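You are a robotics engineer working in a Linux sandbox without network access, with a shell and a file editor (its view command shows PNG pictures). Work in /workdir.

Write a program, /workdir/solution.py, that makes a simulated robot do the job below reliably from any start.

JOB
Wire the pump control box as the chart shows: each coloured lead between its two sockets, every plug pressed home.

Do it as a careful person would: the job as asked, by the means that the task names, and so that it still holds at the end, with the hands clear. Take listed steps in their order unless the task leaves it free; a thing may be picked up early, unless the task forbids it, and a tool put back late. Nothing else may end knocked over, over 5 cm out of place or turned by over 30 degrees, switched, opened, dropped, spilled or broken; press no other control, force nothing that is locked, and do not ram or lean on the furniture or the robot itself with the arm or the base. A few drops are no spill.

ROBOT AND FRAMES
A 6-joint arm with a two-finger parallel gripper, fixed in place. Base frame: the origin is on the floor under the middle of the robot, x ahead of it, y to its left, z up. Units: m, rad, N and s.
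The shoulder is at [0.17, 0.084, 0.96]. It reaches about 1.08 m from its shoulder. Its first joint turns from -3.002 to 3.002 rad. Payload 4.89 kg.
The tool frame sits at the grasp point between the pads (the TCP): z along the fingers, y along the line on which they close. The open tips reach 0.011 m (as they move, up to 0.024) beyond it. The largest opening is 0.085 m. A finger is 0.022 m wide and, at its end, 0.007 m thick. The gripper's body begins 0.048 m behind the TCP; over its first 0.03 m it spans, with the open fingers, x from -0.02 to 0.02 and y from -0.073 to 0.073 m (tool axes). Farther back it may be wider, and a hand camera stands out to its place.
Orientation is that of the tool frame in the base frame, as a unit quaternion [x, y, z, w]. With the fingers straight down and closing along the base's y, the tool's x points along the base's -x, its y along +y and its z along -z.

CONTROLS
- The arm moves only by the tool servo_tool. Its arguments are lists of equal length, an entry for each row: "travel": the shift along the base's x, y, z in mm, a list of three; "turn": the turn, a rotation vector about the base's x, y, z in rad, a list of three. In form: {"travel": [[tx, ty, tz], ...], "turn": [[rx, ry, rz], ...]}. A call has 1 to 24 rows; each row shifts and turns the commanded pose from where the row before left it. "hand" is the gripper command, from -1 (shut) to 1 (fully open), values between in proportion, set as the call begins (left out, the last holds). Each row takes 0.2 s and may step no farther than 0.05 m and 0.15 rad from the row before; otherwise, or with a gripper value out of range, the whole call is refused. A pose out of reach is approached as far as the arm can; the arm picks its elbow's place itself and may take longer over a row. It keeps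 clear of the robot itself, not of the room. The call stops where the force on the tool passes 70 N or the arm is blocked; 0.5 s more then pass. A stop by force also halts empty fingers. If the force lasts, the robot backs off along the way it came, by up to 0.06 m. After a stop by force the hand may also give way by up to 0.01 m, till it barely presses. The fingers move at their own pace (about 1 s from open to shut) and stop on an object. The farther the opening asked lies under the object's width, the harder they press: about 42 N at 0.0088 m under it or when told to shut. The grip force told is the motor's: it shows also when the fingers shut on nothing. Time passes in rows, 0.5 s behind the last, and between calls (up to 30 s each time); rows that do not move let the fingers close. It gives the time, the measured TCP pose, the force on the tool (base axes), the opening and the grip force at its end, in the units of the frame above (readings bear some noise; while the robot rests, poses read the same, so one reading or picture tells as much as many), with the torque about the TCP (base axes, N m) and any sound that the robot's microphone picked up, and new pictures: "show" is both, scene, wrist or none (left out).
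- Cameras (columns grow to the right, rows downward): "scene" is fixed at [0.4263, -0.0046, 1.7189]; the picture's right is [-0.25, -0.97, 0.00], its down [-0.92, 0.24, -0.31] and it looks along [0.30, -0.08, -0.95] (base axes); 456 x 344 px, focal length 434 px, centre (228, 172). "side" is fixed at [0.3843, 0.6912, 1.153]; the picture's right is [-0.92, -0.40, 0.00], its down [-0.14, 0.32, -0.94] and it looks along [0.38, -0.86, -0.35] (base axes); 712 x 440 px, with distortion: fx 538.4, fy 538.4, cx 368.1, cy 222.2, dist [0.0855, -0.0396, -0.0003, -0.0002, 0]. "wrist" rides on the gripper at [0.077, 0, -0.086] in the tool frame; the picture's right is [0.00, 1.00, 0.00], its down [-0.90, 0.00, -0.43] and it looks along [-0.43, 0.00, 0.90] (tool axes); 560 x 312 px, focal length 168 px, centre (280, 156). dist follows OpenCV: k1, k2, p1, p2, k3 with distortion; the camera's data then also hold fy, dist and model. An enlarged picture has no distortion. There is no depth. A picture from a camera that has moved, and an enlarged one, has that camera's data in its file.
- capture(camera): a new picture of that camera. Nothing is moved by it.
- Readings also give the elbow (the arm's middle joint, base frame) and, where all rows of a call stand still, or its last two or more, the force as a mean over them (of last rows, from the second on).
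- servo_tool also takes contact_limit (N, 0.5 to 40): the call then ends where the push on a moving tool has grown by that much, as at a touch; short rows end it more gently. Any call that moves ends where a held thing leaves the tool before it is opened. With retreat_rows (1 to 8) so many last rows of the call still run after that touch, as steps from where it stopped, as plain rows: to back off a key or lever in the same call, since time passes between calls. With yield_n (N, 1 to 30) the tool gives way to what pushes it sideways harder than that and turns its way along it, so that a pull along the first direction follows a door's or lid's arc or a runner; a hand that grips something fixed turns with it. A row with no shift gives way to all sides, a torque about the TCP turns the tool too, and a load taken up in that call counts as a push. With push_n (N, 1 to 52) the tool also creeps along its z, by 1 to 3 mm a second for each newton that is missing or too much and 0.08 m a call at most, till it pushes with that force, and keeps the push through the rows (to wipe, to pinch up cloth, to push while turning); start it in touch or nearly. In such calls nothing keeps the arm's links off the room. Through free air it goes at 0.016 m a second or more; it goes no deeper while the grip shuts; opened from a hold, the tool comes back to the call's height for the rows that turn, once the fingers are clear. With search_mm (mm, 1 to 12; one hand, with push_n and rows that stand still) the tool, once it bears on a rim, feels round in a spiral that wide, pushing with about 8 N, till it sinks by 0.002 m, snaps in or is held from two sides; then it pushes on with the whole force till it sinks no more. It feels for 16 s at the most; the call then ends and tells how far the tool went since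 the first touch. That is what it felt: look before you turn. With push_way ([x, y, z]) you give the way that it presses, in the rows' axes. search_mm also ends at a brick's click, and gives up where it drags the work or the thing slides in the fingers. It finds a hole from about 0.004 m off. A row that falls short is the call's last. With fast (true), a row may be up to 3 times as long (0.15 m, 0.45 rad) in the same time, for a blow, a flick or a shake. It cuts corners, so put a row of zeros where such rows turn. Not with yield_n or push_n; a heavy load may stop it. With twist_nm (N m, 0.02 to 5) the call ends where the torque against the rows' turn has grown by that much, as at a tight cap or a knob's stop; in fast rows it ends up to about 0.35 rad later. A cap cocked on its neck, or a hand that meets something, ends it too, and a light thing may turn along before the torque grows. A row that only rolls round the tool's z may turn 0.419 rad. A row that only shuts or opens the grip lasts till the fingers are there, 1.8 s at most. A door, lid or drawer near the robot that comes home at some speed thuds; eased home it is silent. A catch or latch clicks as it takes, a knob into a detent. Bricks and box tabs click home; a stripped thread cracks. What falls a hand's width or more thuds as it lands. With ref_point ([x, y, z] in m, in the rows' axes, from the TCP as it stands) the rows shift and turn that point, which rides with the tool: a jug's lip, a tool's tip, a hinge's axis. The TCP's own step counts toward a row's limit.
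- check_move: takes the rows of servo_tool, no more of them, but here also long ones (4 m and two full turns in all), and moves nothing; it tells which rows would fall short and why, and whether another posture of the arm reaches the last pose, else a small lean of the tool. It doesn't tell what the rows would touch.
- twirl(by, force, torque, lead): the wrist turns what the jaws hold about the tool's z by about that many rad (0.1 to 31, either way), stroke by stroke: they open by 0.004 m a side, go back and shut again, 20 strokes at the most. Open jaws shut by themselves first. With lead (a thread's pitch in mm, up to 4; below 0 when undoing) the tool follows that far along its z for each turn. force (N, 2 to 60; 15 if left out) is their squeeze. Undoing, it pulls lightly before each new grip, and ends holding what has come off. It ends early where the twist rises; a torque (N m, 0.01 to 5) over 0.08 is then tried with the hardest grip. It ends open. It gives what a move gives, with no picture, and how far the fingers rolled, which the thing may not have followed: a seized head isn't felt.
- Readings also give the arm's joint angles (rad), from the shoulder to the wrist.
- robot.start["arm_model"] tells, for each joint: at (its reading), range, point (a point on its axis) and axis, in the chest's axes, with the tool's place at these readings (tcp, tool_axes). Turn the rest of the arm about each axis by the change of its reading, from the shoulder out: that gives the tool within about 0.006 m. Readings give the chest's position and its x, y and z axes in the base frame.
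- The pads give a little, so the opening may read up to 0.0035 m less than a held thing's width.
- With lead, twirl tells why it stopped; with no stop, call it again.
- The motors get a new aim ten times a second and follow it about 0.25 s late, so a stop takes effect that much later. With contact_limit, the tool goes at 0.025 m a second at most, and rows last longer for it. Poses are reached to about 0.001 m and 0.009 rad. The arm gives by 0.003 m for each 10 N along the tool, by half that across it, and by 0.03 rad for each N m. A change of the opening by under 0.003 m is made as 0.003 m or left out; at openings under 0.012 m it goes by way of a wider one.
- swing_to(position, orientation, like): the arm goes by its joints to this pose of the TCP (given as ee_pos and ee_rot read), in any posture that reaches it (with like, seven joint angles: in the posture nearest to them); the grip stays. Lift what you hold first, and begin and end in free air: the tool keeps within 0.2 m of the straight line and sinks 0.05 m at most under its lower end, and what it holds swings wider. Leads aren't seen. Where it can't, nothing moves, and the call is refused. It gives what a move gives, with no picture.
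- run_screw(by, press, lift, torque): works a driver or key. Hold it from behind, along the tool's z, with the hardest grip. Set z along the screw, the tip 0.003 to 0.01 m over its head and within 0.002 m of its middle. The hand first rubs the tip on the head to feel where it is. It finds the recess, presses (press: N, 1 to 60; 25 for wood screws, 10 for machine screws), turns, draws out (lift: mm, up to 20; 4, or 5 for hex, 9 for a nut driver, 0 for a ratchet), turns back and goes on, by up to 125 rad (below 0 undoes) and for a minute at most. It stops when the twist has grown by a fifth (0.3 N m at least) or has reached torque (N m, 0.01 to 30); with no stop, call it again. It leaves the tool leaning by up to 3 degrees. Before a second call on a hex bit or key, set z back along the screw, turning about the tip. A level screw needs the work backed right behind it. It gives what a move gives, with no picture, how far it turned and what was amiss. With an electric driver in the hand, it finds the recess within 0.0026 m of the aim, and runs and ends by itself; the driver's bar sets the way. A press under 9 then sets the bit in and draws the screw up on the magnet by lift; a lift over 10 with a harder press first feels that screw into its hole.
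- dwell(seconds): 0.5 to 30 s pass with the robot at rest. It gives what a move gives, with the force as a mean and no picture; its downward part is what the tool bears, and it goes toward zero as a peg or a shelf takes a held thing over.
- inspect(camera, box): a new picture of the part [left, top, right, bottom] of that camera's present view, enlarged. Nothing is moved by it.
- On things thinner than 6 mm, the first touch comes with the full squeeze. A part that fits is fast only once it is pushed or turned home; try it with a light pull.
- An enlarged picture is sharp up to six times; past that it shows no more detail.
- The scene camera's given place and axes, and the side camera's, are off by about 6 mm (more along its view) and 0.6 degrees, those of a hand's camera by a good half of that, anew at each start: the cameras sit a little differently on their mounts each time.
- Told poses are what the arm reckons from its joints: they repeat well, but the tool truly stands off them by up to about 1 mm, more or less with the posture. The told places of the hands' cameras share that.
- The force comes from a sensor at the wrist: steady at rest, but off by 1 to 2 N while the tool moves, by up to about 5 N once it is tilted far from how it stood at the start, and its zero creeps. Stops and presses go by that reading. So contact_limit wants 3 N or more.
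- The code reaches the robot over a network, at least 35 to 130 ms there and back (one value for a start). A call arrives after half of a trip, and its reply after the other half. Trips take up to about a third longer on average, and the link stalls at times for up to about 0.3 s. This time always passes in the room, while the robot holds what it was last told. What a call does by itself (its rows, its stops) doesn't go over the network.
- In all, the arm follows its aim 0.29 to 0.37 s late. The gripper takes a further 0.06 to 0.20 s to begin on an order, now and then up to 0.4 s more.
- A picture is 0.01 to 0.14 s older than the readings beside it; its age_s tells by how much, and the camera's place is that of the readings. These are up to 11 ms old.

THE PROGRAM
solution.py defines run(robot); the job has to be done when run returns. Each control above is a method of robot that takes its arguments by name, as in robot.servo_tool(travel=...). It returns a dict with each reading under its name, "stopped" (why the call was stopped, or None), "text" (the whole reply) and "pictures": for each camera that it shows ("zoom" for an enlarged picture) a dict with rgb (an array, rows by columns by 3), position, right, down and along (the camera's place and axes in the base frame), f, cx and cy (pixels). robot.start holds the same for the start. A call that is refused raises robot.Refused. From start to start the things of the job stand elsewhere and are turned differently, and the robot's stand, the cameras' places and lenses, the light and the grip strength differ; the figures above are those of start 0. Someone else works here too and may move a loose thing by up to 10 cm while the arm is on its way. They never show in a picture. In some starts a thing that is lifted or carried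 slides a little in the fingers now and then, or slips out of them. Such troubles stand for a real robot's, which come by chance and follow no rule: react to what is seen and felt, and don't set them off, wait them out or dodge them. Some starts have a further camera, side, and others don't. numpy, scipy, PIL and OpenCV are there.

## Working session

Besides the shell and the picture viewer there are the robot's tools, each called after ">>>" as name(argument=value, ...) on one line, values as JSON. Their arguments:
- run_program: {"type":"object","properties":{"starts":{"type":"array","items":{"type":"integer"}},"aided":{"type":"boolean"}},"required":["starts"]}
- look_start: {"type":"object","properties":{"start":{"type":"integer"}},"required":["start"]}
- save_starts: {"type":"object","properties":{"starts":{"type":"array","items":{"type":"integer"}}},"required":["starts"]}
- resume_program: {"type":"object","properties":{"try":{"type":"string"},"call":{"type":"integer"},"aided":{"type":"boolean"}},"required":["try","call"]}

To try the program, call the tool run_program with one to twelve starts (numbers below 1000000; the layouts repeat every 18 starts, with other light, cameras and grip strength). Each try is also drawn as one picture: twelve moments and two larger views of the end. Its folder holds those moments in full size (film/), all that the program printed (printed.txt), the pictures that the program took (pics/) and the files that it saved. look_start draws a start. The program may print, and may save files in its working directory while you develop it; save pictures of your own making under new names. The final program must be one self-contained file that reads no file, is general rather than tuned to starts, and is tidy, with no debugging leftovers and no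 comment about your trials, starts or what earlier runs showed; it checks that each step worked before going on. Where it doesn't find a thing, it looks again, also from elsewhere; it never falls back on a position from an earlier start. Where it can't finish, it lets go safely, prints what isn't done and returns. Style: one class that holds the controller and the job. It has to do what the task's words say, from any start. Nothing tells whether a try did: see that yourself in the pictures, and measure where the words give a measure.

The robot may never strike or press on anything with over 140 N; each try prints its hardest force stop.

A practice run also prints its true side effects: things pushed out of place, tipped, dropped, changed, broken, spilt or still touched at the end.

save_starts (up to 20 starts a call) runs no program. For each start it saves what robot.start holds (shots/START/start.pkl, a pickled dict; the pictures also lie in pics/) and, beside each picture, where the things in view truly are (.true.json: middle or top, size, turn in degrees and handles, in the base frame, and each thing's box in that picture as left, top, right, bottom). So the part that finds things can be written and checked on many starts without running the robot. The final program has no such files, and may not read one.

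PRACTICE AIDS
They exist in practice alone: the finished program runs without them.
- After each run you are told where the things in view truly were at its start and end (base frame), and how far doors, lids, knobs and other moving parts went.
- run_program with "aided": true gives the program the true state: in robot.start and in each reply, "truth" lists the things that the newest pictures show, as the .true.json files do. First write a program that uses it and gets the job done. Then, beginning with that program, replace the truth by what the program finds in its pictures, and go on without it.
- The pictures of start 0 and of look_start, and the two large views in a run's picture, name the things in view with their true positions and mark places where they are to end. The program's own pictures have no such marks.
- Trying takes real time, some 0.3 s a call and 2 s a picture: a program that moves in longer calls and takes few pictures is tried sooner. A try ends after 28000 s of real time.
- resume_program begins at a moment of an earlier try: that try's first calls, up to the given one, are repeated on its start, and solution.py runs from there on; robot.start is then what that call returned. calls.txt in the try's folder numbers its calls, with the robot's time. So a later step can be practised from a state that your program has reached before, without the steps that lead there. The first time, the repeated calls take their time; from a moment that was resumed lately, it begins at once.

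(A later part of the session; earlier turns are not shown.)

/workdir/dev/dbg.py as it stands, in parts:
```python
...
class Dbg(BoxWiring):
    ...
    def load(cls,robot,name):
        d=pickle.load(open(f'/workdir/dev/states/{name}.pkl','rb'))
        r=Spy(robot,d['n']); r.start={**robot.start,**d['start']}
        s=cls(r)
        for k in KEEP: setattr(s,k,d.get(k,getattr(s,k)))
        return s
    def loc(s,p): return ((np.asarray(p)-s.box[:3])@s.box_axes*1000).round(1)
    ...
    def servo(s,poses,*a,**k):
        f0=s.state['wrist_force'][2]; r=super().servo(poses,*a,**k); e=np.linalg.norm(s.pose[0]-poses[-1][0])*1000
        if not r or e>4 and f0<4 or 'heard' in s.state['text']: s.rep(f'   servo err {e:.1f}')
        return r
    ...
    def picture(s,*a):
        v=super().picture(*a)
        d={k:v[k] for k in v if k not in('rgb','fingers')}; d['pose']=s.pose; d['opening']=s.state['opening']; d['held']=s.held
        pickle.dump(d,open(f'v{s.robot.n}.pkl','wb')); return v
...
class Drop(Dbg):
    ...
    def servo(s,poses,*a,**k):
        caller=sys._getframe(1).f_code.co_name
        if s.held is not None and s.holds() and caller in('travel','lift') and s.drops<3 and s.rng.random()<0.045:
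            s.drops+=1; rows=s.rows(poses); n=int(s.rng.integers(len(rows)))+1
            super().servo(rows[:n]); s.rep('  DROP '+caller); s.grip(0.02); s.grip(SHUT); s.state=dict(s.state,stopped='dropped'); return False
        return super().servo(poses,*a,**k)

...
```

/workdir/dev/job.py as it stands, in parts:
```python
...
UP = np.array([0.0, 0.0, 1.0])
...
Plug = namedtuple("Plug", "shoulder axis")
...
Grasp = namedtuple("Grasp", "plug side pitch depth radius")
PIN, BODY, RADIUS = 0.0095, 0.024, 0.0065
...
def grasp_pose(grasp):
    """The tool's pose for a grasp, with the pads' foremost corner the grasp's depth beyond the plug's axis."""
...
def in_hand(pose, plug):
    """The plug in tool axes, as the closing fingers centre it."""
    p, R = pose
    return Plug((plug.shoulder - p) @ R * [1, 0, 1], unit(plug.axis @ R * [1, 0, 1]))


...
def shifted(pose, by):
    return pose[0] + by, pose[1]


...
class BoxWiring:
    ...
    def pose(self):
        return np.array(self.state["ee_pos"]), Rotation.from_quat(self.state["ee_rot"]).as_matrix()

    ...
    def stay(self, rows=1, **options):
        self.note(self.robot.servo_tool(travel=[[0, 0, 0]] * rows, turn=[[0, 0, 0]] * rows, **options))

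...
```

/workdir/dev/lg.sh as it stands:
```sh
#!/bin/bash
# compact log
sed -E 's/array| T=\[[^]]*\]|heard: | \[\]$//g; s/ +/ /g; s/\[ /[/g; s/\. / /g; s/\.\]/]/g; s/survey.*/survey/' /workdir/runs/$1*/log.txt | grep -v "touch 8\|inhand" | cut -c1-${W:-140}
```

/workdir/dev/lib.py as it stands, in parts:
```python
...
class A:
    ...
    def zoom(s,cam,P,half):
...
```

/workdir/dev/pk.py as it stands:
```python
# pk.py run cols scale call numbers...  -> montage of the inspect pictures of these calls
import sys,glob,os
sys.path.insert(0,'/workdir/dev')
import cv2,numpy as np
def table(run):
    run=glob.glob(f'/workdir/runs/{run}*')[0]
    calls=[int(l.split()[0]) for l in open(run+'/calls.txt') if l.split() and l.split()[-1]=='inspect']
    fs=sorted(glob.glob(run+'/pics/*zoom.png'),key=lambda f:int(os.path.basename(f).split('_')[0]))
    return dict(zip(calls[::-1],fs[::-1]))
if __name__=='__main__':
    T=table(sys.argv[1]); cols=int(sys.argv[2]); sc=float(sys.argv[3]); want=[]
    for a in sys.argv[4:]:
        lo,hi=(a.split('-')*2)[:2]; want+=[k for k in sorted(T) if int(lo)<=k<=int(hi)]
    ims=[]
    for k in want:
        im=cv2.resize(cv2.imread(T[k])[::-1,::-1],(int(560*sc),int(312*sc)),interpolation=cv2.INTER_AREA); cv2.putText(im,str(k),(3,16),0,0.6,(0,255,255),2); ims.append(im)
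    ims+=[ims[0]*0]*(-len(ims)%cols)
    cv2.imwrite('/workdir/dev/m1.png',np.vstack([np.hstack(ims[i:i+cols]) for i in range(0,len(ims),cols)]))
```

>>> run_program(starts=[130,131,132,133,134,135,139,149,157,167,175,185])

```text
start 130: the program ran to its end; ended at 717 s after 439 calls; force stops 0; side effects: none; picture: runs/049_start130/film.png
truly, at the start (base frame, m): brown lead middle [0.771, 0.263, 0.743]; brown plug middle [0.813, 0.216, 0.746], turned 22.0 degrees; brown plug middle [0.775, 0.198, 0.746], turned 22.0 degrees; red lead middle [0.718, 0.238, 0.743]; red plug middle [0.722, 0.174, 0.746], turned -16.0 degrees; red plug middle [0.681, 0.186, 0.746], turned -16.0 degrees; blue lead middle [0.602, 0.292, 0.743]; blue plug middle [0.625, 0.23, 0.746], turned 2.0 degrees; blue plug middle [0.583, 0.228, 0.746], turned 2.0 degrees; green lead middle [0.528, 0.272, 0.742]; green plug middle [0.526, 0.177, 0.746], turned -14.0 degrees; green plug middle [0.485, 0.187, 0.746], turned -14.0 degrees; black lead middle [0.743, -0.34, 0.743]; black plug middle [0.79, -0.297, 0.746], turned -27.0 degrees; black plug middle [0.753, -0.277, 0.746], turned -31.0 degrees; orange lead middle [0.755, -0.264, 0.743]
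truly, at the end (base frame, m): brown lead middle [0.726, 0.068, 0.854]; brown plug middle [0.723, 0.042, 0.794], turned -157.0 degrees; brown plug middle [0.721, 0.096, 0.794], turned -157.0 degrees; red lead middle [0.727, -0.02, 0.854]; red plug middle [0.723, -0.044, 0.794], turned -157.0 degrees; red plug middle [0.723, 0.004, 0.794], turned -159.0 degrees; blue lead middle [0.66, 0.059, 0.855]; blue plug middle [0.643, 0.026, 0.794], turned -160.0 degrees; blue plug middle [0.665, 0.096, 0.794], turned 173.0 degrees; green lead middle [0.622, -0.022, 0.848]; green plug middle [0.609, 0.096, 0.794], turned 114.0 degrees; green plug middle [0.602, -0.136, 0.794], turned 147.0 degrees; black lead middle [0.73, -0.109, 0.854]; black plug middle [0.723, -0.082, 0.794], turned 22.0 degrees; black plug middle [0.728, -0.136, 0.794], turned 26.0 degrees; orange lead middle [0.673, -0.095, 0.856]
looks 16 surveys 1 presses 14 laid 1 take-fails 0 no-partner 0 freed 0 again 0 pops 0 servo 1 travel 0
#438 CHECK True  All leads are wired as the chart shows.

start 131: the program ran to its end; ended at 841 s after 483 calls; force stops 0; side effects: none; picture: runs/049_start131/film.png
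truly, at the start (base frame, m): brown lead middle [0.909, 0.303, 0.743]; brown plug middle [0.91, 0.239, 0.746], turned -18.0 degrees; brown plug middle [0.87, 0.252, 0.746], turned -18.0 degrees; red lead middle [0.778, 0.394, 0.743]; red plug middle [0.807, 0.337, 0.746], turned 8.0 degrees; red plug middle [0.765, 0.331, 0.746], turned 8.0 degrees; blue lead middle [0.738, 0.32, 0.743]; blue plug middle [0.777, 0.266, 0.746], turned 15.0 degrees; blue plug middle [0.737, 0.255, 0.746], turned 15.0 degrees; green lead middle [0.649, 0.44, 0.742]; green plug middle [0.629, 0.347, 0.746], turned -25.0 degrees; green plug middle [0.591, 0.365, 0.746], turned -25.0 degrees; black lead middle [0.969, -0.095, 0.743]; black plug middle [0.991, -0.035, 0.746], turned 0.0 degrees; black plug middle [0.949, -0.034, 0.746], turned 0.0 degrees; orange lead middle [0.878, -0.176, 0.743]
truly, at the end (base frame, m): brown lead middle [0.825, 0.168, 0.854]; brown plug middle [0.823, 0.142, 0.794], turned -157.0 degrees; brown plug middle [0.821, 0.196, 0.794], turned -155.0 degrees; red lead middle [0.825, 0.08, 0.854]; red plug middle [0.822, 0.056, 0.794], turned -157.0 degrees; red plug middle [0.823, 0.104, 0.794], turned -114.0 degrees; blue lead middle [0.758, 0.161, 0.855]; blue plug middle [0.743, 0.126, 0.794], turned -176.0 degrees; blue plug middle [0.765, 0.196, 0.794], turned 173.0 degrees; green lead middle [0.719, 0.076, 0.849]; green plug middle [0.709, 0.196, 0.794], turned 113.0 degrees; green plug middle [0.702, -0.036, 0.794], turned 132.0 degrees; black lead middle [0.83, -0.009, 0.854]; black plug middle [0.823, 0.018, 0.794], turned 27.0 degrees; black plug middle [0.828, -0.036, 0.794], turned 38.0 degrees; orange lead middle [0.771, 0.004, 0.856]
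looks 18 surveys 1 presses 14 laid 4 take-fails 0 no-partner 0 freed 0 again 0 pops 0 servo 5 travel 0
#482 CHECK True  All leads are wired as the chart shows.

start 132: the program ran to its end; ended at 691 s after 436 calls; force stops 0; side effects: none; picture: runs/049_start132/film.png
truly, at the start (base frame, m): brown lead middle [0.795, 0.318, 0.743]; brown plug middle [0.844, 0.277, 0.746], turned 31.0 degrees; brown plug middle [0.808, 0.256, 0.746], turned 31.0 degrees; red lead middle [0.715, 0.311, 0.743]; red plug middle [0.754, 0.261, 0.746], turned 19.0 degrees; red plug middle [0.715, 0.247, 0.746], turned 19.0 degrees; blue lead middle [0.66, 0.354, 0.743]; blue plug middle [0.673, 0.289, 0.746], turned -7.0 degrees; blue plug middle [0.631, 0.294, 0.746], turned -7.0 degrees; green lead middle [0.511, 0.281, 0.742]; green plug middle [0.557, 0.197, 0.746], turned 16.0 degrees; green plug middle [0.517, 0.185, 0.746], turned 16.0 degrees; black lead middle [0.853, -0.238, 0.743]; black plug middle [0.833, -0.178, 0.746], turned 38.0 degrees; black plug middle [0.799, -0.204, 0.746], turned 38.0 degrees; orange lead middle [0.738, -0.241, 0.743]
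truly, at the end (base frame, m): brown lead middle [0.776, 0.118, 0.854]; brown plug middle [0.773, 0.092, 0.794], turned -157.0 degrees; brown plug middle [0.772, 0.145, 0.794], turned -156.0 degrees; red lead middle [0.777, 0.029, 0.854]; red plug middle [0.773, 0.006, 0.794], turned -157.0 degrees; red plug middle [0.773, 0.054, 0.794], turned -157.0 degrees; blue lead middle [0.711, 0.108, 0.855]; blue plug middle [0.693, 0.076, 0.794], turned -170.0 degrees; blue plug middle [0.716, 0.145, 0.794], turned 173.0 degrees; green lead middle [0.673, 0.026, 0.834]; green plug middle [0.652, -0.087, 0.794], turned -67.0 degrees; green plug middle [0.659, 0.146, 0.794], turned 113.0 degrees; black lead middle [0.779, -0.06, 0.854]; black plug middle [0.773, -0.032, 0.794], turned 27.0 degrees; black plug middle [0.778, -0.087, 0.794], turned 38.0 degrees; orange lead middle [0.723, -0.045, 0.856]
looks 15 surveys 1 presses 14 laid 1 take-fails 0 no-partner 0 freed 0 again 0 pops 0 servo 2 travel 0
#435 CHECK True  All leads are wired as the chart shows.

start 133: the program ran to its end; ended at 812 s after 479 calls; force stops 0; side effects: none; picture: runs/049_start133/film.png
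truly, at the start (base frame, m): brown lead middle [0.994, 0.277, 0.743]; brown plug middle [1.011, 0.215, 0.746], turned -4.0 degrees; brown plug middle [0.969, 0.218, 0.746], turned -4.0 degrees; red lead middle [0.861, 0.375, 0.743]; red plug middle [0.877, 0.313, 0.746], turned -5.0 degrees; red plug middle [0.835, 0.317, 0.746], turned -5.0 degrees; blue lead middle [0.758, 0.405, 0.743]; blue plug middle [0.778, 0.342, 0.746], turned -1.0 degrees; blue plug middle [0.736, 0.343, 0.746], turned 0.0 degrees; green lead middle [0.622, 0.282, 0.742]; green plug middle [0.677, 0.204, 0.746], turned 22.0 degrees; green plug middle [0.639, 0.188, 0.746], turned 23.0 degrees; black lead middle [0.937, -0.208, 0.743]; black plug middle [0.953, -0.146, 0.746], turned 6.0 degrees; black plug middle [0.911, -0.15, 0.746], turned 6.0 degrees; orange lead middle [0.812, -0.26, 0.743]
truly, at the end (base frame, m): brown lead middle [0.877, 0.168, 0.854]; brown plug middle [0.873, 0.142, 0.794], turned -162.0 degrees; brown plug middle [0.871, 0.196, 0.794], turned -172.0 degrees; red lead middle [0.878, 0.08, 0.854]; red plug middle [0.873, 0.056, 0.794], turned -161.0 degrees; red plug middle [0.873, 0.104, 0.794], turned -172.0 degrees; blue lead middle [0.809, 0.159, 0.855]; blue plug middle [0.793, 0.126, 0.794], turned 158.0 degrees; blue plug middle [0.815, 0.196, 0.794], turned 158.0 degrees; green lead middle [0.775, 0.078, 0.834]; green plug middle [0.752, -0.036, 0.794], turned -82.0 degrees; green plug middle [0.759, 0.196, 0.794], turned 113.0 degrees; black lead middle [0.88, -0.009, 0.854]; black plug middle [0.873, 0.018, 0.794], turned 29.0 degrees; black plug middle [0.878, -0.036, 0.794], turned 37.0 degrees; orange lead middle [0.821, 0.009, 0.856]
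looks 17 surveys 1 presses 14 laid 3 take-fails 0 no-partner 0 freed 0 again 0 pops 0 servo 3 travel 0
#478 CHECK True  All leads are wired as the chart shows.

start 134: the program ran to its end; ended at 744 s after 447 calls; force stops 0; side effects: none; picture: runs/049_start134/film.png
truly, at the start (base frame, m): brown lead middle [0.757, 0.37, 0.743]; brown plug middle [0.793, 0.318, 0.746], turned 15.0 degrees; brown plug middle [0.752, 0.307, 0.746], turned 15.0 degrees; red lead middle [0.702, 0.372, 0.743]; red plug middle [0.704, 0.308, 0.746], turned -18.0 degrees; red plug middle [0.664, 0.321, 0.746], turned -18.0 degrees; blue lead middle [0.506, 0.248, 0.745]; blue plug middle [0.52, 0.185, 0.746], turned -3.0 degrees; blue plug middle [0.478, 0.187, 0.746], turned -3.0 degrees; green lead middle [0.521, 0.343, 0.742]; green plug middle [0.52, 0.247, 0.746], turned -13.0 degrees; green plug middle [0.479, 0.257, 0.746], turned -13.0 degrees; black lead middle [0.765, -0.152, 0.743]; black plug middle [0.755, -0.089, 0.746], turned 29.0 degrees; black plug middle [0.718, -0.109, 0.746], turned 29.0 degrees; orange lead middle [0.643, -0.206, 0.743]
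truly, at the end (base frame, m): brown lead middle [0.728, 0.169, 0.854]; brown plug middle [0.724, 0.142, 0.794], turned -157.0 degrees; brown plug middle [0.721, 0.196, 0.794], turned -161.0 degrees; red lead middle [0.729, 0.08, 0.854]; red plug middle [0.724, 0.056, 0.794], turned -157.0 degrees; red plug middle [0.723, 0.104, 0.794], turned -157.0 degrees; blue lead middle [0.657, 0.158, 0.855]; blue plug middle [0.643, 0.126, 0.794], turned -161.0 degrees; blue plug middle [0.665, 0.196, 0.794], turned -172.0 degrees; green lead middle [0.62, 0.077, 0.849]; green plug middle [0.609, 0.196, 0.794], turned 113.0 degrees; green plug middle [0.602, -0.036, 0.794], turned 139.0 degrees; black lead middle [0.731, -0.009, 0.854]; black plug middle [0.723, 0.018, 0.794], turned 22.0 degrees; black plug middle [0.728, -0.036, 0.794], turned 24.0 degrees; orange lead middle [0.674, 0.006, 0.856]
looks 15 surveys 1 presses 16 laid 1 take-fails 0 no-partner 0 freed 0 again 0 pops 0 servo 1 travel 0
#446 CHECK True  All leads are wired as the chart shows.

start 135: the program ran to its end; ended at 712 s after 433 calls; force stops 0; side effects: none; picture: runs/049_start135/film.png
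truly, at the start (base frame, m): brown lead middle [0.809, 0.247, 0.743]; brown plug middle [0.791, 0.186, 0.746], turned -35.0 degrees; brown plug middle [0.757, 0.21, 0.746], turned -35.0 degrees; red lead middle [0.699, 0.335, 0.743]; red plug middle [0.709, 0.272, 0.746], turned -10.0 degrees; red plug middle [0.668, 0.28, 0.746], turned -10.0 degrees; blue lead middle [0.596, 0.32, 0.743]; blue plug middle [0.622, 0.259, 0.746], turned 4.0 degrees; blue plug middle [0.58, 0.256, 0.746], turned 4.0 degrees; green lead middle [0.523, 0.278, 0.742]; green plug middle [0.518, 0.183, 0.746], turned -15.0 degrees; green plug middle [0.477, 0.194, 0.746], turned -15.0 degrees; black lead middle [0.855, -0.197, 0.743]; black plug middle [0.866, -0.134, 0.746], turned 9.0 degrees; black plug middle [0.825, -0.14, 0.746], turned 9.0 degrees; orange lead middle [0.681, -0.232, 0.743]
truly, at the end (base frame, m): brown lead middle [0.728, 0.119, 0.854]; brown plug middle [0.723, 0.092, 0.794], turned -140.0 degrees; brown plug middle [0.722, 0.146, 0.794], turned -158.0 degrees; red lead middle [0.728, 0.03, 0.854]; red plug middle [0.724, 0.006, 0.794], turned -157.0 degrees; red plug middle [0.723, 0.054, 0.794], turned -157.0 degrees; blue lead middle [0.658, 0.111, 0.855]; blue plug middle [0.643, 0.076, 0.794], turned -157.0 degrees; blue plug middle [0.665, 0.146, 0.794], turned -129.0 degrees; green lead middle [0.623, 0.027, 0.847]; green plug middle [0.609, 0.146, 0.794], turned 112.0 degrees; green plug middle [0.602, -0.086, 0.794], turned 158.0 degrees; black lead middle [0.731, -0.059, 0.854]; black plug middle [0.724, -0.032, 0.794], turned 25.0 degrees; black plug middle [0.728, -0.086, 0.794], turned 37.0 degrees; orange lead middle [0.673, -0.044, 0.856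]
looks 15 surveys 1 presses 14 laid 1 take-fails 0 no-partner 0 freed 0 again 0 pops 0 servo 1 travel 0
#432 CHECK True  All leads are wired as the chart shows.

start 139: the program ran to its end; ended at 1284 s after 691 calls; force stops 0; side effects: none; picture: runs/049_start139/film.png
truly, at the start (base frame, m): brown lead middle [0.916, 0.28, 0.743]; brown plug middle [0.949, 0.225, 0.746], turned 12.0 degrees; brown plug middle [0.908, 0.216, 0.746], turned 12.0 degrees; red lead middle [0.776, 0.289, 0.743]; red plug middle [0.824, 0.248, 0.746], turned 30.0 degrees; red plug middle [0.789, 0.226, 0.746], turned 30.0 degrees; blue lead middle [0.723, 0.295, 0.745]; blue plug middle [0.726, 0.226, 0.747], turned -19.0 degrees; blue plug middle [0.687, 0.243, 0.746], turned -12.0 degrees; green lead middle [0.724, 0.25, 0.742]; green plug middle [0.743, 0.158, 0.746], turned 1.0 degrees; green plug middle [0.702, 0.156, 0.746], turned -2.0 degrees; black lead middle [0.924, -0.25, 0.743]; black plug middle [0.912, -0.187, 0.746], turned 30.0 degrees; black plug middle [0.876, -0.208, 0.746], turned 30.0 degrees; orange lead middle [0.754, -0.338, 0.743]
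truly, at the end (base frame, m): brown lead middle [0.827, 0.068, 0.854]; brown plug middle [0.823, 0.042, 0.794], turned -165.0 degrees; brown plug middle [0.821, 0.096, 0.794], turned -173.0 degrees; red lead middle [0.827, -0.021, 0.854]; red plug middle [0.823, -0.044, 0.794], turned -158.0 degrees; red plug middle [0.823, 0.004, 0.794], turned -161.0 degrees; blue lead middle [0.767, 0.048, 0.839]; blue plug middle [0.743, 0.026, 0.794], turned 81.0 degrees; blue plug middle [0.765, 0.095, 0.794], turned -23.0 degrees; green lead middle [0.721, -0.02, 0.832]; green plug middle [0.702, -0.136, 0.794], turned -5.0 degrees; green plug middle [0.709, 0.096, 0.794], turned 113.0 degrees; black lead middle [0.827, -0.109, 0.854]; black plug middle [0.823, -0.082, 0.794], turned 33.0 degrees; black plug middle [0.827, -0.137, 0.794], turned 37.0 degrees; orange lead middle [0.775, -0.092, 0.854]
looks 27 surveys 2 presses 24 laid 11 take-fails 0 no-partner 3 freed 0 again 0 pops 0 servo 11 travel 0
#690 CHECK True  All leads are wired as the chart shows.

start 149: the program ran to its end; ended at 781 s after 464 calls; force stops 0; side effects: none; picture: runs/049_start149/film.png
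truly, at the start (base frame, m): brown lead middle [0.909, 0.302, 0.743]; brown plug middle [0.91, 0.239, 0.746], turned -18.0 degrees; brown plug middle [0.87, 0.252, 0.746], turned -18.0 degrees; red lead middle [0.778, 0.393, 0.743]; red plug middle [0.807, 0.337, 0.746], turned 8.0 degrees; red plug middle [0.766, 0.331, 0.746], turned 8.0 degrees; blue lead middle [0.738, 0.32, 0.743]; blue plug middle [0.777, 0.265, 0.746], turned 15.0 degrees; blue plug middle [0.737, 0.254, 0.746], turned 15.0 degrees; green lead middle [0.65, 0.44, 0.742]; green plug middle [0.629, 0.347, 0.746], turned -25.0 degrees; green plug middle [0.591, 0.364, 0.746], turned -25.0 degrees; black lead middle [0.969, -0.095, 0.743]; black plug middle [0.991, -0.035, 0.746], turned 0.0 degrees; black plug middle [0.949, -0.035, 0.746], turned 0.0 degrees; orange lead middle [0.877, -0.176, 0.743]
truly, at the end (base frame, m): brown lead middle [0.827, 0.168, 0.854]; brown plug middle [0.823, 0.142, 0.794], turned -168.0 degrees; brown plug middle [0.821, 0.196, 0.794], turned -172.0 degrees; red lead middle [0.826, 0.08, 0.854]; red plug middle [0.823, 0.056, 0.794], turned -157.0 degrees; red plug middle [0.823, 0.104, 0.794], turned -161.0 degrees; blue lead middle [0.759, 0.16, 0.855]; blue plug middle [0.743, 0.125, 0.794], turned 168.0 degrees; blue plug middle [0.765, 0.196, 0.794], turned 158.0 degrees; green lead middle [0.725, 0.081, 0.842]; green plug middle [0.702, -0.036, 0.794], turned -174.0 degrees; green plug middle [0.709, 0.196, 0.794], turned 113.0 degrees; black lead middle [0.83, -0.009, 0.854]; black plug middle [0.823, 0.018, 0.794], turned 32.0 degrees; black plug middle [0.828, -0.036, 0.794], turned 37.0 degrees; orange lead middle [0.773, 0.007, 0.855]
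looks 17 surveys 1 presses 14 laid 3 take-fails 0 no-partner 0 freed 0 again 0 pops 0 servo 3 travel 0
#463 CHECK True  All leads are wired as the chart shows.

start 157: the program ran to its end; ended at 722 s after 452 calls; force stops 0; side effects: none; picture: runs/049_start157/film.png
truly, at the start (base frame, m): brown lead middle [0.915, 0.28, 0.743]; brown plug middle [0.949, 0.226, 0.746], turned 12.0 degrees; brown plug middle [0.908, 0.217, 0.746], turned 12.0 degrees; red lead middle [0.776, 0.289, 0.743]; red plug middle [0.824, 0.248, 0.746], turned 30.0 degrees; red plug middle [0.788, 0.226, 0.746], turned 30.0 degrees; blue lead middle [0.723, 0.295, 0.745]; blue plug middle [0.726, 0.226, 0.747], turned -19.0 degrees; blue plug middle [0.687, 0.243, 0.746], turned -12.0 degrees; green lead middle [0.723, 0.25, 0.742]; green plug middle [0.743, 0.159, 0.746], turned 1.0 degrees; green plug middle [0.702, 0.156, 0.746], turned -2.0 degrees; black lead middle [0.924, -0.25, 0.743]; black plug middle [0.912, -0.187, 0.746], turned 30.0 degrees; black plug middle [0.876, -0.208, 0.746], turned 30.0 degrees; orange lead middle [0.754, -0.338, 0.743]
truly, at the end (base frame, m): brown lead middle [0.828, 0.068, 0.854]; brown plug middle [0.823, 0.042, 0.794], turned -160.0 degrees; brown plug middle [0.822, 0.096, 0.794], turned -172.0 degrees; red lead middle [0.829, -0.02, 0.854]; red plug middle [0.824, -0.044, 0.794], turned -157.0 degrees; red plug middle [0.823, 0.004, 0.794], turned -155.0 degrees; blue lead middle [0.76, 0.06, 0.855]; blue plug middle [0.744, 0.026, 0.794], turned -157.0 degrees; blue plug middle [0.766, 0.096, 0.794], turned -128.0 degrees; green lead middle [0.72, -0.024, 0.849]; green plug middle [0.709, 0.096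, 0.794], turned 113.0 degrees; green plug middle [0.702, -0.136, 0.794], turned 131.0 degrees; black lead middle [0.831, -0.109, 0.854]; black plug middle [0.823, -0.082, 0.794], turned 26.0 degrees; black plug middle [0.828, -0.136, 0.794], turned 37.0 degrees; orange lead middle [0.776, -0.09, 0.853]
looks 16 surveys 1 presses 15 laid 2 take-fails 0 no-partner 0 freed 0 again 0 pops 0 servo 2 travel 0
#451 CHECK True  All leads are wired as the chart shows.

start 167: the program ran to its end; ended at 910 s after 540 calls; force stops 0; side effects: none; picture: runs/049_start167/film.png
truly, at the start (base frame, m): brown lead middle [0.909, 0.303, 0.743]; brown plug middle [0.91, 0.239, 0.746], turned -18.0 degrees; brown plug middle [0.87, 0.252, 0.746], turned -18.0 degrees; red lead middle [0.778, 0.394, 0.743]; red plug middle [0.807, 0.337, 0.746], turned 8.0 degrees; red plug middle [0.765, 0.331, 0.746], turned 8.0 degrees; blue lead middle [0.738, 0.32, 0.743]; blue plug middle [0.777, 0.266, 0.746], turned 15.0 degrees; blue plug middle [0.737, 0.255, 0.746], turned 15.0 degrees; green lead middle [0.649, 0.44, 0.742]; green plug middle [0.629, 0.347, 0.746], turned -25.0 degrees; green plug middle [0.591, 0.365, 0.746], turned -25.0 degrees; black lead middle [0.969, -0.095, 0.743]; black plug middle [0.991, -0.035, 0.746], turned 0.0 degrees; black plug middle [0.949, -0.034, 0.746], turned 0.0 degrees; orange lead middle [0.878, -0.176, 0.743]
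truly, at the end (base frame, m): brown lead middle [0.828, 0.169, 0.854]; brown plug middle [0.823, 0.142, 0.794], turned -159.0 degrees; brown plug middle [0.822, 0.196, 0.794], turned -173.0 degrees; red lead middle [0.827, 0.08, 0.854]; red plug middle [0.823, 0.056, 0.794], turned -158.0 degrees; red plug middle [0.823, 0.104, 0.794], turned -157.0 degrees; blue lead middle [0.76, 0.161, 0.855]; blue plug middle [0.743, 0.126, 0.794], turned 173.0 degrees; blue plug middle [0.766, 0.196, 0.794], turned 173.0 degrees; green lead middle [0.687, 0.076, 0.826]; green plug middle [0.709, 0.196, 0.794], turned -174.0 degrees; green plug middle [0.702, -0.036, 0.794], turned 4.0 degrees; black lead middle [0.83, -0.008, 0.854]; black plug middle [0.823, 0.018, 0.794], turned 38.0 degrees; black plug middle [0.828, -0.036, 0.794], turned 37.0 degrees; orange lead middle [0.772, 0.006, 0.856]
looks 21 surveys 2 presses 17 laid 5 take-fails 0 no-partner 0 freed 0 again 0 pops 0 servo 5 travel 0
#539 CHECK True  All leads are wired as the chart shows.

start 175: the program ran to its end; ended at 740 s after 447 calls; force stops 0; side effects: none; picture: runs/049_start175/film.png
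truly, at the start (base frame, m): brown lead middle [0.915, 0.28, 0.743]; brown plug middle [0.949, 0.226, 0.746], turned 12.0 degrees; brown plug middle [0.908, 0.217, 0.746], turned 12.0 degrees; red lead middle [0.776, 0.289, 0.743]; red plug middle [0.824, 0.248, 0.746], turned 30.0 degrees; red plug middle [0.788, 0.226, 0.746], turned 30.0 degrees; blue lead middle [0.723, 0.295, 0.745]; blue plug middle [0.726, 0.226, 0.747], turned -19.0 degrees; blue plug middle [0.687, 0.243, 0.746], turned -12.0 degrees; green lead middle [0.723, 0.25, 0.742]; green plug middle [0.743, 0.159, 0.746], turned 1.0 degrees; green plug middle [0.702, 0.156, 0.746], turned -2.0 degrees; black lead middle [0.924, -0.25, 0.743]; black plug middle [0.912, -0.187, 0.746], turned 30.0 degrees; black plug middle [0.876, -0.208, 0.746], turned 30.0 degrees; orange lead middle [0.754, -0.338, 0.743]
truly, at the end (base frame, m): brown lead middle [0.827, 0.069, 0.854]; brown plug middle [0.823, 0.042, 0.794], turned -153.0 degrees; brown plug middle [0.821, 0.096, 0.794], turned -157.0 degrees; red lead middle [0.828, -0.02, 0.854]; red plug middle [0.823, -0.044, 0.794], turned -157.0 degrees; red plug middle [0.823, 0.004, 0.794], turned -157.0 degrees; blue lead middle [0.759, 0.06, 0.855]; blue plug middle [0.743, 0.026, 0.794], turned -155.0 degrees; blue plug middle [0.765, 0.096, 0.794], turned -157.0 degrees; green lead middle [0.722, -0.02, 0.832]; green plug middle [0.702, -0.136, 0.794], turned -13.0 degrees; green plug middle [0.709, 0.096, 0.794], turned 114.0 degrees; black lead middle [0.832, -0.109, 0.854]; black plug middle [0.824, -0.082, 0.794], turned 33.0 degrees; black plug middle [0.828, -0.136, 0.794], turned 37.0 degrees; orange lead middle [0.773, -0.094, 0.856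]
looks 16 surveys 1 presses 14 laid 2 take-fails 0 no-partner 0 freed 0 again 0 pops 0 servo 2 travel 0
#446 CHECK True  All leads are wired as the chart shows.

start 185: the program ran to its end; ended at 820 s after 481 calls; force stops 0; side effects: none; picture: runs/049_start185/film.png
truly, at the start (base frame, m): brown lead middle [0.909, 0.302, 0.743]; brown plug middle [0.91, 0.239, 0.746], turned -18.0 degrees; brown plug middle [0.87, 0.252, 0.746], turned -18.0 degrees; red lead middle [0.778, 0.393, 0.743]; red plug middle [0.807, 0.337, 0.746], turned 8.0 degrees; red plug middle [0.766, 0.331, 0.746], turned 8.0 degrees; blue lead middle [0.738, 0.32, 0.743]; blue plug middle [0.777, 0.265, 0.746], turned 15.0 degrees; blue plug middle [0.737, 0.254, 0.746], turned 15.0 degrees; green lead middle [0.65, 0.44, 0.742]; green plug middle [0.629, 0.347, 0.746], turned -25.0 degrees; green plug middle [0.591, 0.364, 0.746], turned -25.0 degrees; black lead middle [0.969, -0.095, 0.743]; black plug middle [0.991, -0.035, 0.746], turned 0.0 degrees; black plug middle [0.949, -0.035, 0.746], turned 0.0 degrees; orange lead middle [0.877, -0.176, 0.743]
truly, at the end (base frame, m): brown lead middle [0.827, 0.169, 0.854]; brown plug middle [0.823, 0.142, 0.794], turned -153.0 degrees; brown plug middle [0.821, 0.196, 0.794], turned -157.0 degrees; red lead middle [0.827, 0.08, 0.854]; red plug middle [0.823, 0.056, 0.794], turned -157.0 degrees; red plug middle [0.823, 0.104, 0.794], turned -156.0 degrees; blue lead middle [0.759, 0.161, 0.855]; blue plug middle [0.743, 0.126, 0.794], turned 177.0 degrees; blue plug middle [0.765, 0.196, 0.794], turned 172.0 degrees; green lead middle [0.721, 0.08, 0.828]; green plug middle [0.702, -0.036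, 0.794], turned -4.0 degrees; green plug middle [0.709, 0.196, 0.794], turned 113.0 degrees; black lead middle [0.829, -0.009, 0.854]; black plug middle [0.823, 0.018, 0.794], turned 27.0 degrees; black plug middle [0.828, -0.036, 0.794], turned 37.0 degrees; orange lead middle [0.772, 0.006, 0.856]
looks 19 surveys 2 presses 14 laid 3 take-fails 0 no-partner 0 freed 0 again 0 pops 0 servo 3 travel 0
#480 CHECK True  All leads are wired as the chart shows.
```

```bash
cd /workdir; W=135 dev/lg.sh 049_start139 | sed -n '/^== .*_blue/,/^DONE blue True/p' | grep -v "put down\|stop=TOUCH" | head -110; echo; W=135 dev/lg.sh 049_start167 | sed -n '/^== .*_green/,/^DONE green True/p' | grep -v "put down\|stop=TOUCH"
```

```text
== 049_start139_blue call 240
#244 look blue [-72 258 -36] (70, 50) ['1.06 (-87 252 -36|0.20 0.98 0.00)', '1.06 (-48 235 -36|0.24 0.97 0.00)']
 beside 217 [2, 5]
#249 take True [-48 235 -36] 75 -14 1.9 0.0119
#255 laid (-160 240 -36|-0.01 1.00 0.00) 1.0
#259 look blue [-160 252 -36] (70, 50) ['1.06 (-150 259 -36|-0.89 0.46 0.00)']
#264 take True [-150 259 -36] 35 63 6.6 0.0119
#270 partner (([51., -12., -72]), ([0.07, -0.07, 1 ]))
 seat mains N -90 spot [-27 48 0]
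#277 press 22 507.6 [-4.7 115.9 10.7] 22.0
#283 press 22 516.3 [-4.8 111.7 8 ] 22.1
#289 press 22 525.1 [-4.9 120.1 10.2] 23.1
#300 laid (100 200 -36|-0.51 0.86 0.00) 1
#304 look blue [94 210 -36] (70, 50) ['0.93 (53 208 -36|0.70 0.71 0.00)', '0.90 (90 205 -36|-0.33 0.94 0.00)']
#309 take True [53 208 -36] 120 -45 5.4 0.0119
#315 laid (80 300 -36|-0.51 0.86 0.00) -1.0
#319 look blue [74 310 -36] (70, 50) ['1.02 (80 300 -36|-0.54 0.84 0.00)', '0.98 (94 341 -36|-0.97 -0.24 0.00)']
#324 take True [80 300 -36] 120 33 6.4 0.0122
#330 laid (60 360 -36|-0.51 0.86 0.00) -1.0
#334 look blue [54 370 -36] (70, 50) ['1.02 (60 360 -36|-0.54 0.84 0.00)', '0.99 (74 402 -36|-0.96 -0.27 0.00)']
#339 take True [60 360 -36] 90 33 5.9 0.0119
#345 laid (20 400 -36|-0.51 0.86 0.00) -1.0
#349 look blue [14 410 -36] (70, 50) ['1.02 (21 399 -36|-0.53 0.85 0.00)', '0.97 (34 443 -36|-0.96 -0.29 0.00)']
#354 take True [21 399 -36] 75 32 5.9 0.0119
#360 laid (-20 440 -36|-0.51 0.86 0.00) -1.0
#364 look blue [-26 450 -36] (70, 50) ['1.03 (-19 442 -36|-0.56 0.83 0.00)', '1.00 (-12 491 -36|-0.93 -0.36 0.00)']
#369 take True [-19 442 -36] 35 34 5.8 0.0119
#375 partner None
 seat mains N -45 spot [-15 30 0]
#382 press 22 750.5 [-4.4 116.5 10 ] 23.0
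#388 press 22 759.2 [-2.3 113.4 6.1] 21.0
#394 press 22 768.0 [-7.5 119 9.8] 22.2
#403 laid (-160 180 -36|-0.01 1.00 0.00) -1.0
#407 look blue [-160 192 -36] (70, 50) ['1.04 (-157 182 -36|-0.07 1.00 0.00)', '0.99 (-125 221 -36|-0.98 0.19 0.00)']
#412 take True [-157 182 -36] 35 4 6.0 0.0119
#418 partner None
 seat mains N -60 spot [-36 30 0]
#425 press 22 839.5 [-4 116.4 9.5] 21.4
#432 press 22 849.2 [-2.7 112.7 5.6] 21.0
#438 press 22 858.0 [-7.4 119 9.3] 21.3
#446 servo err 35.5 t=877.7 at=[120 259.6 -23.5] F=[1.0, -1.1, 1.1] open=0.0119 stop=None
#448 laid (120 260 -36|-0.87 0.49 0.00) -1.0
#452 look blue [110 266 -36] (70, 50) ['1.00 (110 305 -36|-0.67 -0.75 0.00)', '0.99 (121 262 -36|-0.89 0.46 0.00)']
#457 take True [121 262 -36] 90 62 5.1 0.0119
#463 laid (60 440 -36|-0.87 0.49 0.00) -1.0
#467 look blue [50 446 -36] (70, 50) ['1.03 (59 440 -36|-0.88 0.47 0.00)', '1.00 (49 485 -36|-0.67 -0.75 0.00)']
#472 take True [59 440 -36] 75 62 5.3 0.0119
#478 laid (100 400 -36|-0.87 0.49 0.00) -1.0
#482 look blue [90 406 -36] (70, 50) ['1.02 (82 449 -36|-0.62 -0.79 0.00)', '1.00 (100 402 -34|-0.88 0.46 -0.13)']
#487 take True [100 402 -34] 45 -28 5.6 0.0119
#497 partner None
 seat mains N -45 spot [-9 57 0]
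#504 press 22 1010.5 [-4.2 115.3 1.3] 19.8 ['snap']
#513 look blue [-9 57 22] (22, 13)
#517 look blue [-9 57 22] (62, 45)
#526 survey
#530 look blue [13 166 -36] (70, 50) ['1.00 (-2 159 -33|0.31 0.31 0.90)']
 beside 133 [16]
#536 take True [-2 159 -33] 35 -63 5.4 0.013
 seat capacitor A 0 spot [-9 57 0]
#541 press 22 1069.7 [-26.7 45.8 -0.5] 22.0 ['snap']
DONE blue True 1075.4

== 049_start167_green call 398
#402 look green [-154 272 -36] (70, 50) ['1.05 (-185 274 -36|0.42 0.91 0.00)', '1.05 (-147 256 -36|0.42 0.91 0.00)']
#407 take True [-185 274 -36] 35 -25 5.4 0.0119
#413 partner (([45., 26., -217]), ([-0.09, 0.04, 1 ]))
 seat mains E -90 spot [-186 48 -42]
#421 press 22 760.5 [-60.4 115.7 9.6] 21.6
#427 press 22 768.8 [-61.4 112.4 10.4] 21.1
#434 press 22 778.1 [-60.8 119.7 10.6] 21.7
#444 laid (-60 180 -36|-0.00 1.00 0.00) -1.0
#448 look green [-60 192 -36] (70, 50) ['0.99 (-50 190 -36|-0.30 0.95 0.00)']
#453 take True [-50 190 -36] 35 17 5.6 0.0124
#459 partner (([-9., 49., -214]), ([-0.09, -0.08, 0.99]))
 seat motor E 75 spot [-183 -45 -42]
#466 press 22 855.9 [-68.1 -115.8 0.9] 22.9 ['snap']
#474 look green [-183 -45 -20] (70, 50) ['1.06 (-195 2 -36|0.20 -0.98 0.00)']
#479 take True [-195 2 -36] 45 12 5.7 0.0127
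 seat mains E -75 spot [-183 -45 -42]
#484 press 22 887.0 [-61.7 116.1 1 ] 20.5 ['snap']
#494 rise True gre:0.0/0.0 gre:0.0/0.0
DONE green True 897.2
```

```bash
cd /workdir; cat > solution.py <<'EOF'
import sys; sys.path.insert(0,'/workdir/dev')
from dbg import *
def run(robot):
    s=Dbg.load(robot,'049_start139_blue'); s.stay()
    p,R=s.pose
    s.servo([shifted(s.pose,0.012*UP)])
    r=robot.capture(camera='wrist')
    print([(t['name'],s.loc(t['centre']),{k:v for k,v in t.items() if k not in('name','centre','box')}) for t in r.get('truth',[]) if t['name'].startswith('blue p')])
    print('tcp',s.loc(s.pose[0]),(s.pose[1].T@s.box_axes).round(2).tolist())
    s.picture(p+0.02*R[:,2],0.04); s.picture(p+0.02*R[:,2],0.1)
    for cam in r and robot.start['pictures']:
        print(cam)
EOF
ls dev/states | grep "049_start139\|049_start167" | tr '\n' ' '; sed -n 268,280p runs/049_start139/calls.txt | cut -c1-150
```

```text
049_start139_black.pkl 049_start139_blue.pkl 049_start139_brown.pkl 049_start139_check.pkl 049_start139_green.pkl 049_start139_orange.pkl 049_start139_purple.pkl 049_start139_red.pkl 049_start167_black.pkl 049_start167_blue.pkl 049_start167_brown.pkl 049_start167_check.pkl 049_start167_green.pkl 049_start167_orange.pkl 049_start167_purple.pkl 049_start167_red.pkl 268 489.2 s dwell
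269 489.2 s inspect
270 490.0 s inspect
271 493.7 s servo_tool
272 497.3 s dwell
273 499.8 s servo_tool
274 501.8 s servo_tool
275 502.9 s servo_tool
276 505.3 s servo_tool
277 507.6 s servo_tool
278 508.6 s servo_tool
279 509.5 s servo_tool
280 510.5 s servo_tool
```

>>> resume_program(try="049_start139", call=382, aided=true)

```text
start 139: the program ran to its end; ended at 753 s after 5 calls; force stops 0; side effects: cb blue lead a is still touched; cb blue lead b is still touched; picture: runs/050_start139/film.png
truly, at the start (base frame, m): brown lead middle [0.916, 0.28, 0.743]; brown plug middle [0.949, 0.225, 0.746], turned 12.0 degrees; brown plug middle [0.908, 0.216, 0.746], turned 12.0 degrees; red lead middle [0.776, 0.289, 0.743]; red plug middle [0.824, 0.248, 0.746], turned 30.0 degrees; red plug middle [0.789, 0.226, 0.746], turned 30.0 degrees; blue lead middle [0.723, 0.295, 0.745]; blue plug middle [0.726, 0.226, 0.747], turned -19.0 degrees; blue plug middle [0.687, 0.243, 0.746], turned -12.0 degrees; green lead middle [0.724, 0.25, 0.742]; green plug middle [0.743, 0.158, 0.746], turned 1.0 degrees; green plug middle [0.702, 0.156, 0.746], turned -2.0 degrees; black lead middle [0.924, -0.25, 0.743]; black plug middle [0.912, -0.187, 0.746], turned 30.0 degrees; black plug middle [0.876, -0.208, 0.746], turned 30.0 degrees; orange lead middle [0.754, -0.338, 0.743]
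truly, at the end (base frame, m): brown lead middle [0.827, 0.068, 0.854]; brown plug middle [0.823, 0.042, 0.794], turned -165.0 degrees; brown plug middle [0.821, 0.096, 0.794], turned -173.0 degrees; red lead middle [0.827, -0.021, 0.854]; red plug middle [0.823, -0.044, 0.794], turned -158.0 degrees; red plug middle [0.823, 0.004, 0.794], turned -161.0 degrees; blue lead middle [0.772, 0.109, 0.857]; blue plug middle [0.754, 0.073, 0.812], turned 24.0 degrees; blue plug middle [0.764, 0.097, 0.804], turned -22.0 degrees; green lead middle [0.724, 0.25, 0.742]; green plug middle [0.743, 0.158, 0.746], turned 0.0 degrees; green plug middle [0.702, 0.156, 0.746], turned -2.0 degrees; black lead middle [0.827, -0.109, 0.854]; black plug middle [0.823, -0.082, 0.794], turned 33.0 degrees; black plug middle [0.827, -0.137, 0.794], turned 37.0 degrees; orange lead middle [0.771, -0.094, 0.856]
[('blue plug', array([-16. ,  93.1,  30.4]), {'size': [0.013, 0.013, 0.042], 'yaw': 24.0, 'tilt': 64, 'foot_top_z': [0.795, 0.829]}), ('blue plug', array([ -6.1, 116.1,  22.4]), {'size': [0.013, 0.013, 0.042], 'yaw': -22.0, 'tilt': 8, 'foot_top_z': [0.782, 0.826]})]
tcp [-17.7 128.1  39.7] [[-0.58, 0.58, -0.57], [0.71, 0.7, -0.01], [0.4, -0.41, -0.82]]
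```

```bash
cd /workdir; ls runs/050_start139/pics; python3 - <<'EOF'
import cv2,glob,numpy as np
fs=sorted(glob.glob('/workdir/runs/050_start139/pics/*zoom.png'))
ims=[cv2.imread(f)[::-1,::-1] for f in fs]
import sys; sys.path.insert(0,'/workdir/dev')
import pk
t=pk.table('049_start139')
ims2=[cv2.imread(t[k])[::-1,::-1] for k in (304,375,418,497) if k in t]
ims=[cv2.resize(i,(560,312)) for i in ims+ims2]
while len(ims)%2: ims.append(ims[0]*0)
cv2.imwrite('/workdir/dev/m1.png',np.vstack([np.hstack(ims[i:i+2]) for i in range(0,len(ims),2)]))
EOF
```

```text
435_wrist.json
435_wrist.png
436_zoom.json
436_zoom.png
437_zoom.json
437_zoom.png
```

View /workdir/dev/m1.png

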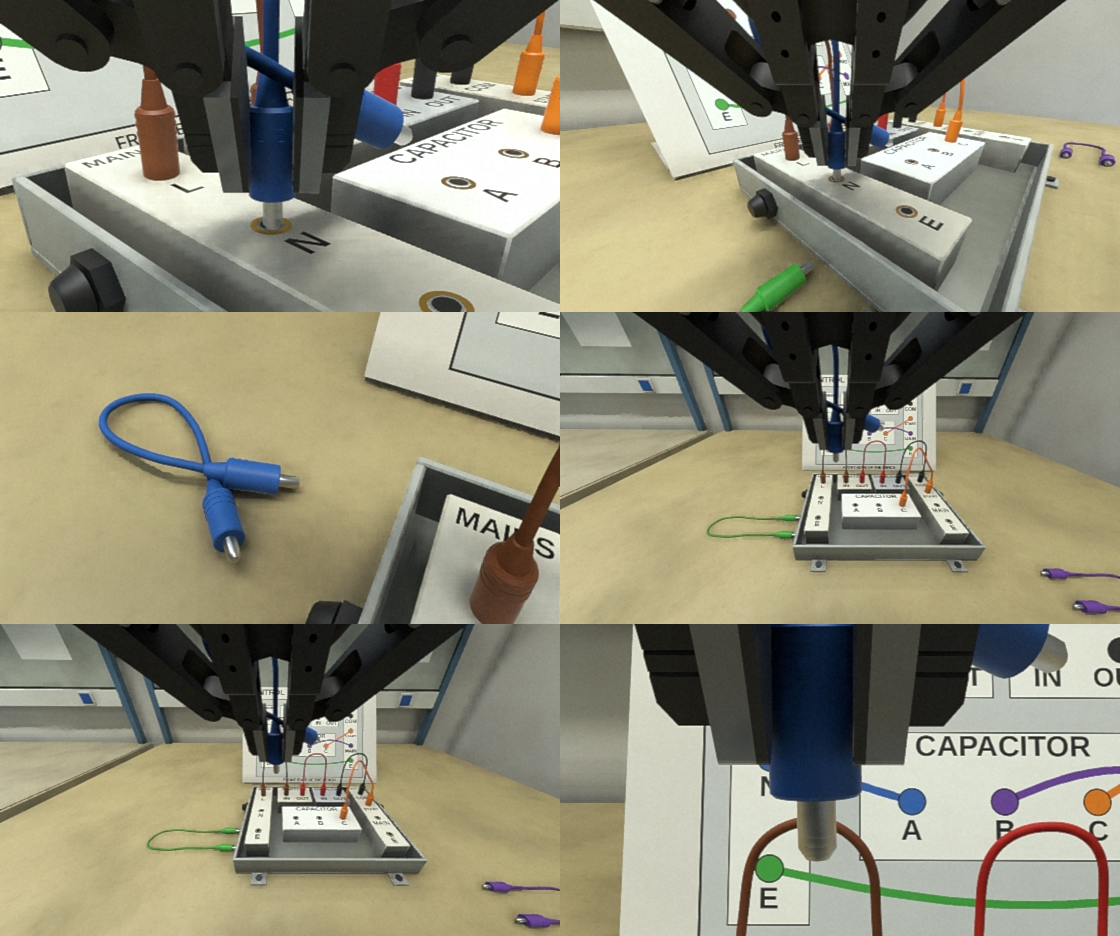

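```bash
cd /workdir; for r in runs/04[589]_start*; do n=$(basename $r); W=110 dev/lg.sh $n | grep -B3 -A0 "press 22" | awk -v n=$n '/take True/{t=$0} /seat /{s=$0} /press 22/ && !/snap/{print n, s, "|", $0}' ; done | sed 's/spot \[[^]]*\]//' | cut -c1-120; grep -n "inhand" dev/job_v*.py dev/*.py | head; grep -ln "def regard\|def measure_held\|in the hand" dev/job_v*.py
```

```text
045_start4  seat capacitor A 0  | #339 press 22 578.8 [-5.1 115.6 0.2] 22.7
045_start4  seat motor MAIN 90  | #372 press 22 641.3 [-26 -116.3 9.5] 21.6
045_start4  seat motor MAIN 90  | #378 press 22 649.3 [-25.8 -112.4 6.1] 20.8
045_start4  seat motor MAIN 90  | #384 press 22 657.5 [-26 -119.3 9.2] 21.2
045_start6  seat capacitor C 0  | #314 press 22 564.4 [16.4 -116.2 -1 ] 20.7
048_start121  seat mains N -90  | #282 press 22 502.6 [-4.2 113.2 4 ] 21.9
048_start122  seat motor MAIN 90  | #324 press 22 594.3 [-25.2 -115.6 10.1] 21.1
048_start122  seat motor MAIN 90  | #330 press 22 603.1 [-26.1 -111.1 8.3] 21.9
048_start122  seat motor MAIN 90  | #336 press 22 612.0 [-25.7 -119.1 9.1] 21.6
048_start129  seat mains N -45  | #256 press 22 457.8 [-3.5 115.2 9 ] 22.3
048_start129  seat mains N -45  | #262 press 22 466.4 [-1.1 112.2 6.3] 22.6
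048_start129  seat mains N -45  | #268 press 22 475.1 [-6.7 118.2 7.7] 20.1
049_start134  seat motor COM 15  | #43 press 22 89.9 [59.7 -115.8 6 ] 21.5
049_start139  seat motor COM 15  | #58 press 22 121.2 [59 -116 4.7] 22.5
049_start139  seat mains N -90  | #277 press 22 507.6 [-4.7 115.9 10.7] 22.0
049_start139  seat mains N -90  | #283 press 22 516.3 [-4.8 111.7 8 ] 22.1
049_start139  seat mains N -90  | #289 press 22 525.1 [-4.9 120.1 10.2] 23.1
049_start139  seat mains N -45  | #382 press 22 750.5 [-4.4 116.5 10 ] 23.0
049_start139  seat mains N -45  | #388 press 22 759.2 [-2.3 113.4 6.1] 21.0
049_start139  seat mains N -45  | #394 press 22 768.0 [-7.5 119 9.8] 22.2
049_start139  seat mains N -60  | #425 press 22 839.5 [-4 116.4 9.5] 21.4
049_start139  seat mains N -60  | #432 press 22 849.2 [-2.7 112.7 5.6] 21.0
049_start139  seat mains N -60  | #438 press 22 858.0 [-7.4 119 9.3] 21.3
049_start157  seat overload IN 0  | #108 press 22 198.4 [53.8 -24.1 3.6] 21.0
049_start167  seat mains E -90  | #421 press 22 760.5 [-60.4 115.7 9.6] 21.6
049_start167  seat mains E -90  | #427 press 22 768.8 [-61.4 112.4 10.4] 21.1
049_start167  seat mains E -90  | #434 press 22 778.1 [-60.8 119.7 10.6] 21.7
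dev/odd.py:12:            L=[l for l in b.strip().split('\n') if ' touch 8' not in l and 'put down' not in l and 'inhand' not in l]
dev/t28.py:10:        if ' inhand' not in l: continue
```

```bash
cd /workdir; cat > solution.py <<'EOF'
import sys; sys.path.insert(0,'/workdir/dev')
from dbg import *
def run(robot):
    n=os.path.basename(os.getcwd()).split('start')[-1]
    state={'139':'049_start139_blue','167':'049_start167_green','129':'048_start129_blue','121':'048_start121_blue','122':'048_start122_purple'}[n]
    c=state.split('_')[-1]
    s=Dbg.load(robot,state); s.stay()
    p,R=s.pose
    v=s.picture(p+0.015*R[:,2],0.025)
    r=robot.capture(camera='wrist')
    for t in r.get('truth',[]):
        if t['name'].startswith(c+' p'): print(((t['centre']-p)@R*1000).round(1),t['yaw'],t.get('tilt'))
    print('tcp',s.loc(p),'pitch',np.degrees(np.arccos(-R[2,2])))
EOF
for a in 049_start139:274 049_start167:418 048_start129:253 048_start121:279 048_start122:321; do sed -n "$((${a#*:}-1)),$((${a#*:}+2))p" runs/${a%:*}/calls.txt | tr '\n' ';'; echo; done; python3 - <<'EOF'
import sys; sys.path.insert(0,'/workdir/dev')
from job import *
g=Grasp(Plug(np.zeros(3),np.array([1.,0,0])),UP,35,0.0057,RADIUS)
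h=in_hand(grasp_pose(g),g.plug); print(h, h.shoulder+0.0115*h.axis, h.shoulder+0.012*h.axis)
EOF
```

```text
273 499.8 s servo_tool;274 501.8 s servo_tool;275 502.9 s servo_tool;276 505.3 s servo_tool;
417 753.4 s servo_tool;418 754.9 s servo_tool;419 756.0 s servo_tool;420 758.2 s servo_tool;
252 450.3 s servo_tool;253 452.1 s servo_tool;254 453.2 s servo_tool;255 455.5 s servo_tool;
278 495.1 s servo_tool;279 497.0 s servo_tool;280 498.0 s servo_tool;281 500.3 s servo_tool;
320 584.1 s servo_tool;321 588.4 s servo_tool;322 589.5 s servo_tool;323 591.9 s servo_tool;
Plug(shoulder=array([0.00262767, 0.        , 0.03352469]), axis=array([-0.57357644,  0.        , -0.81915204])) [-0.00396845  0.          0.02410444] [-0.00425524  0.          0.02369486]
```

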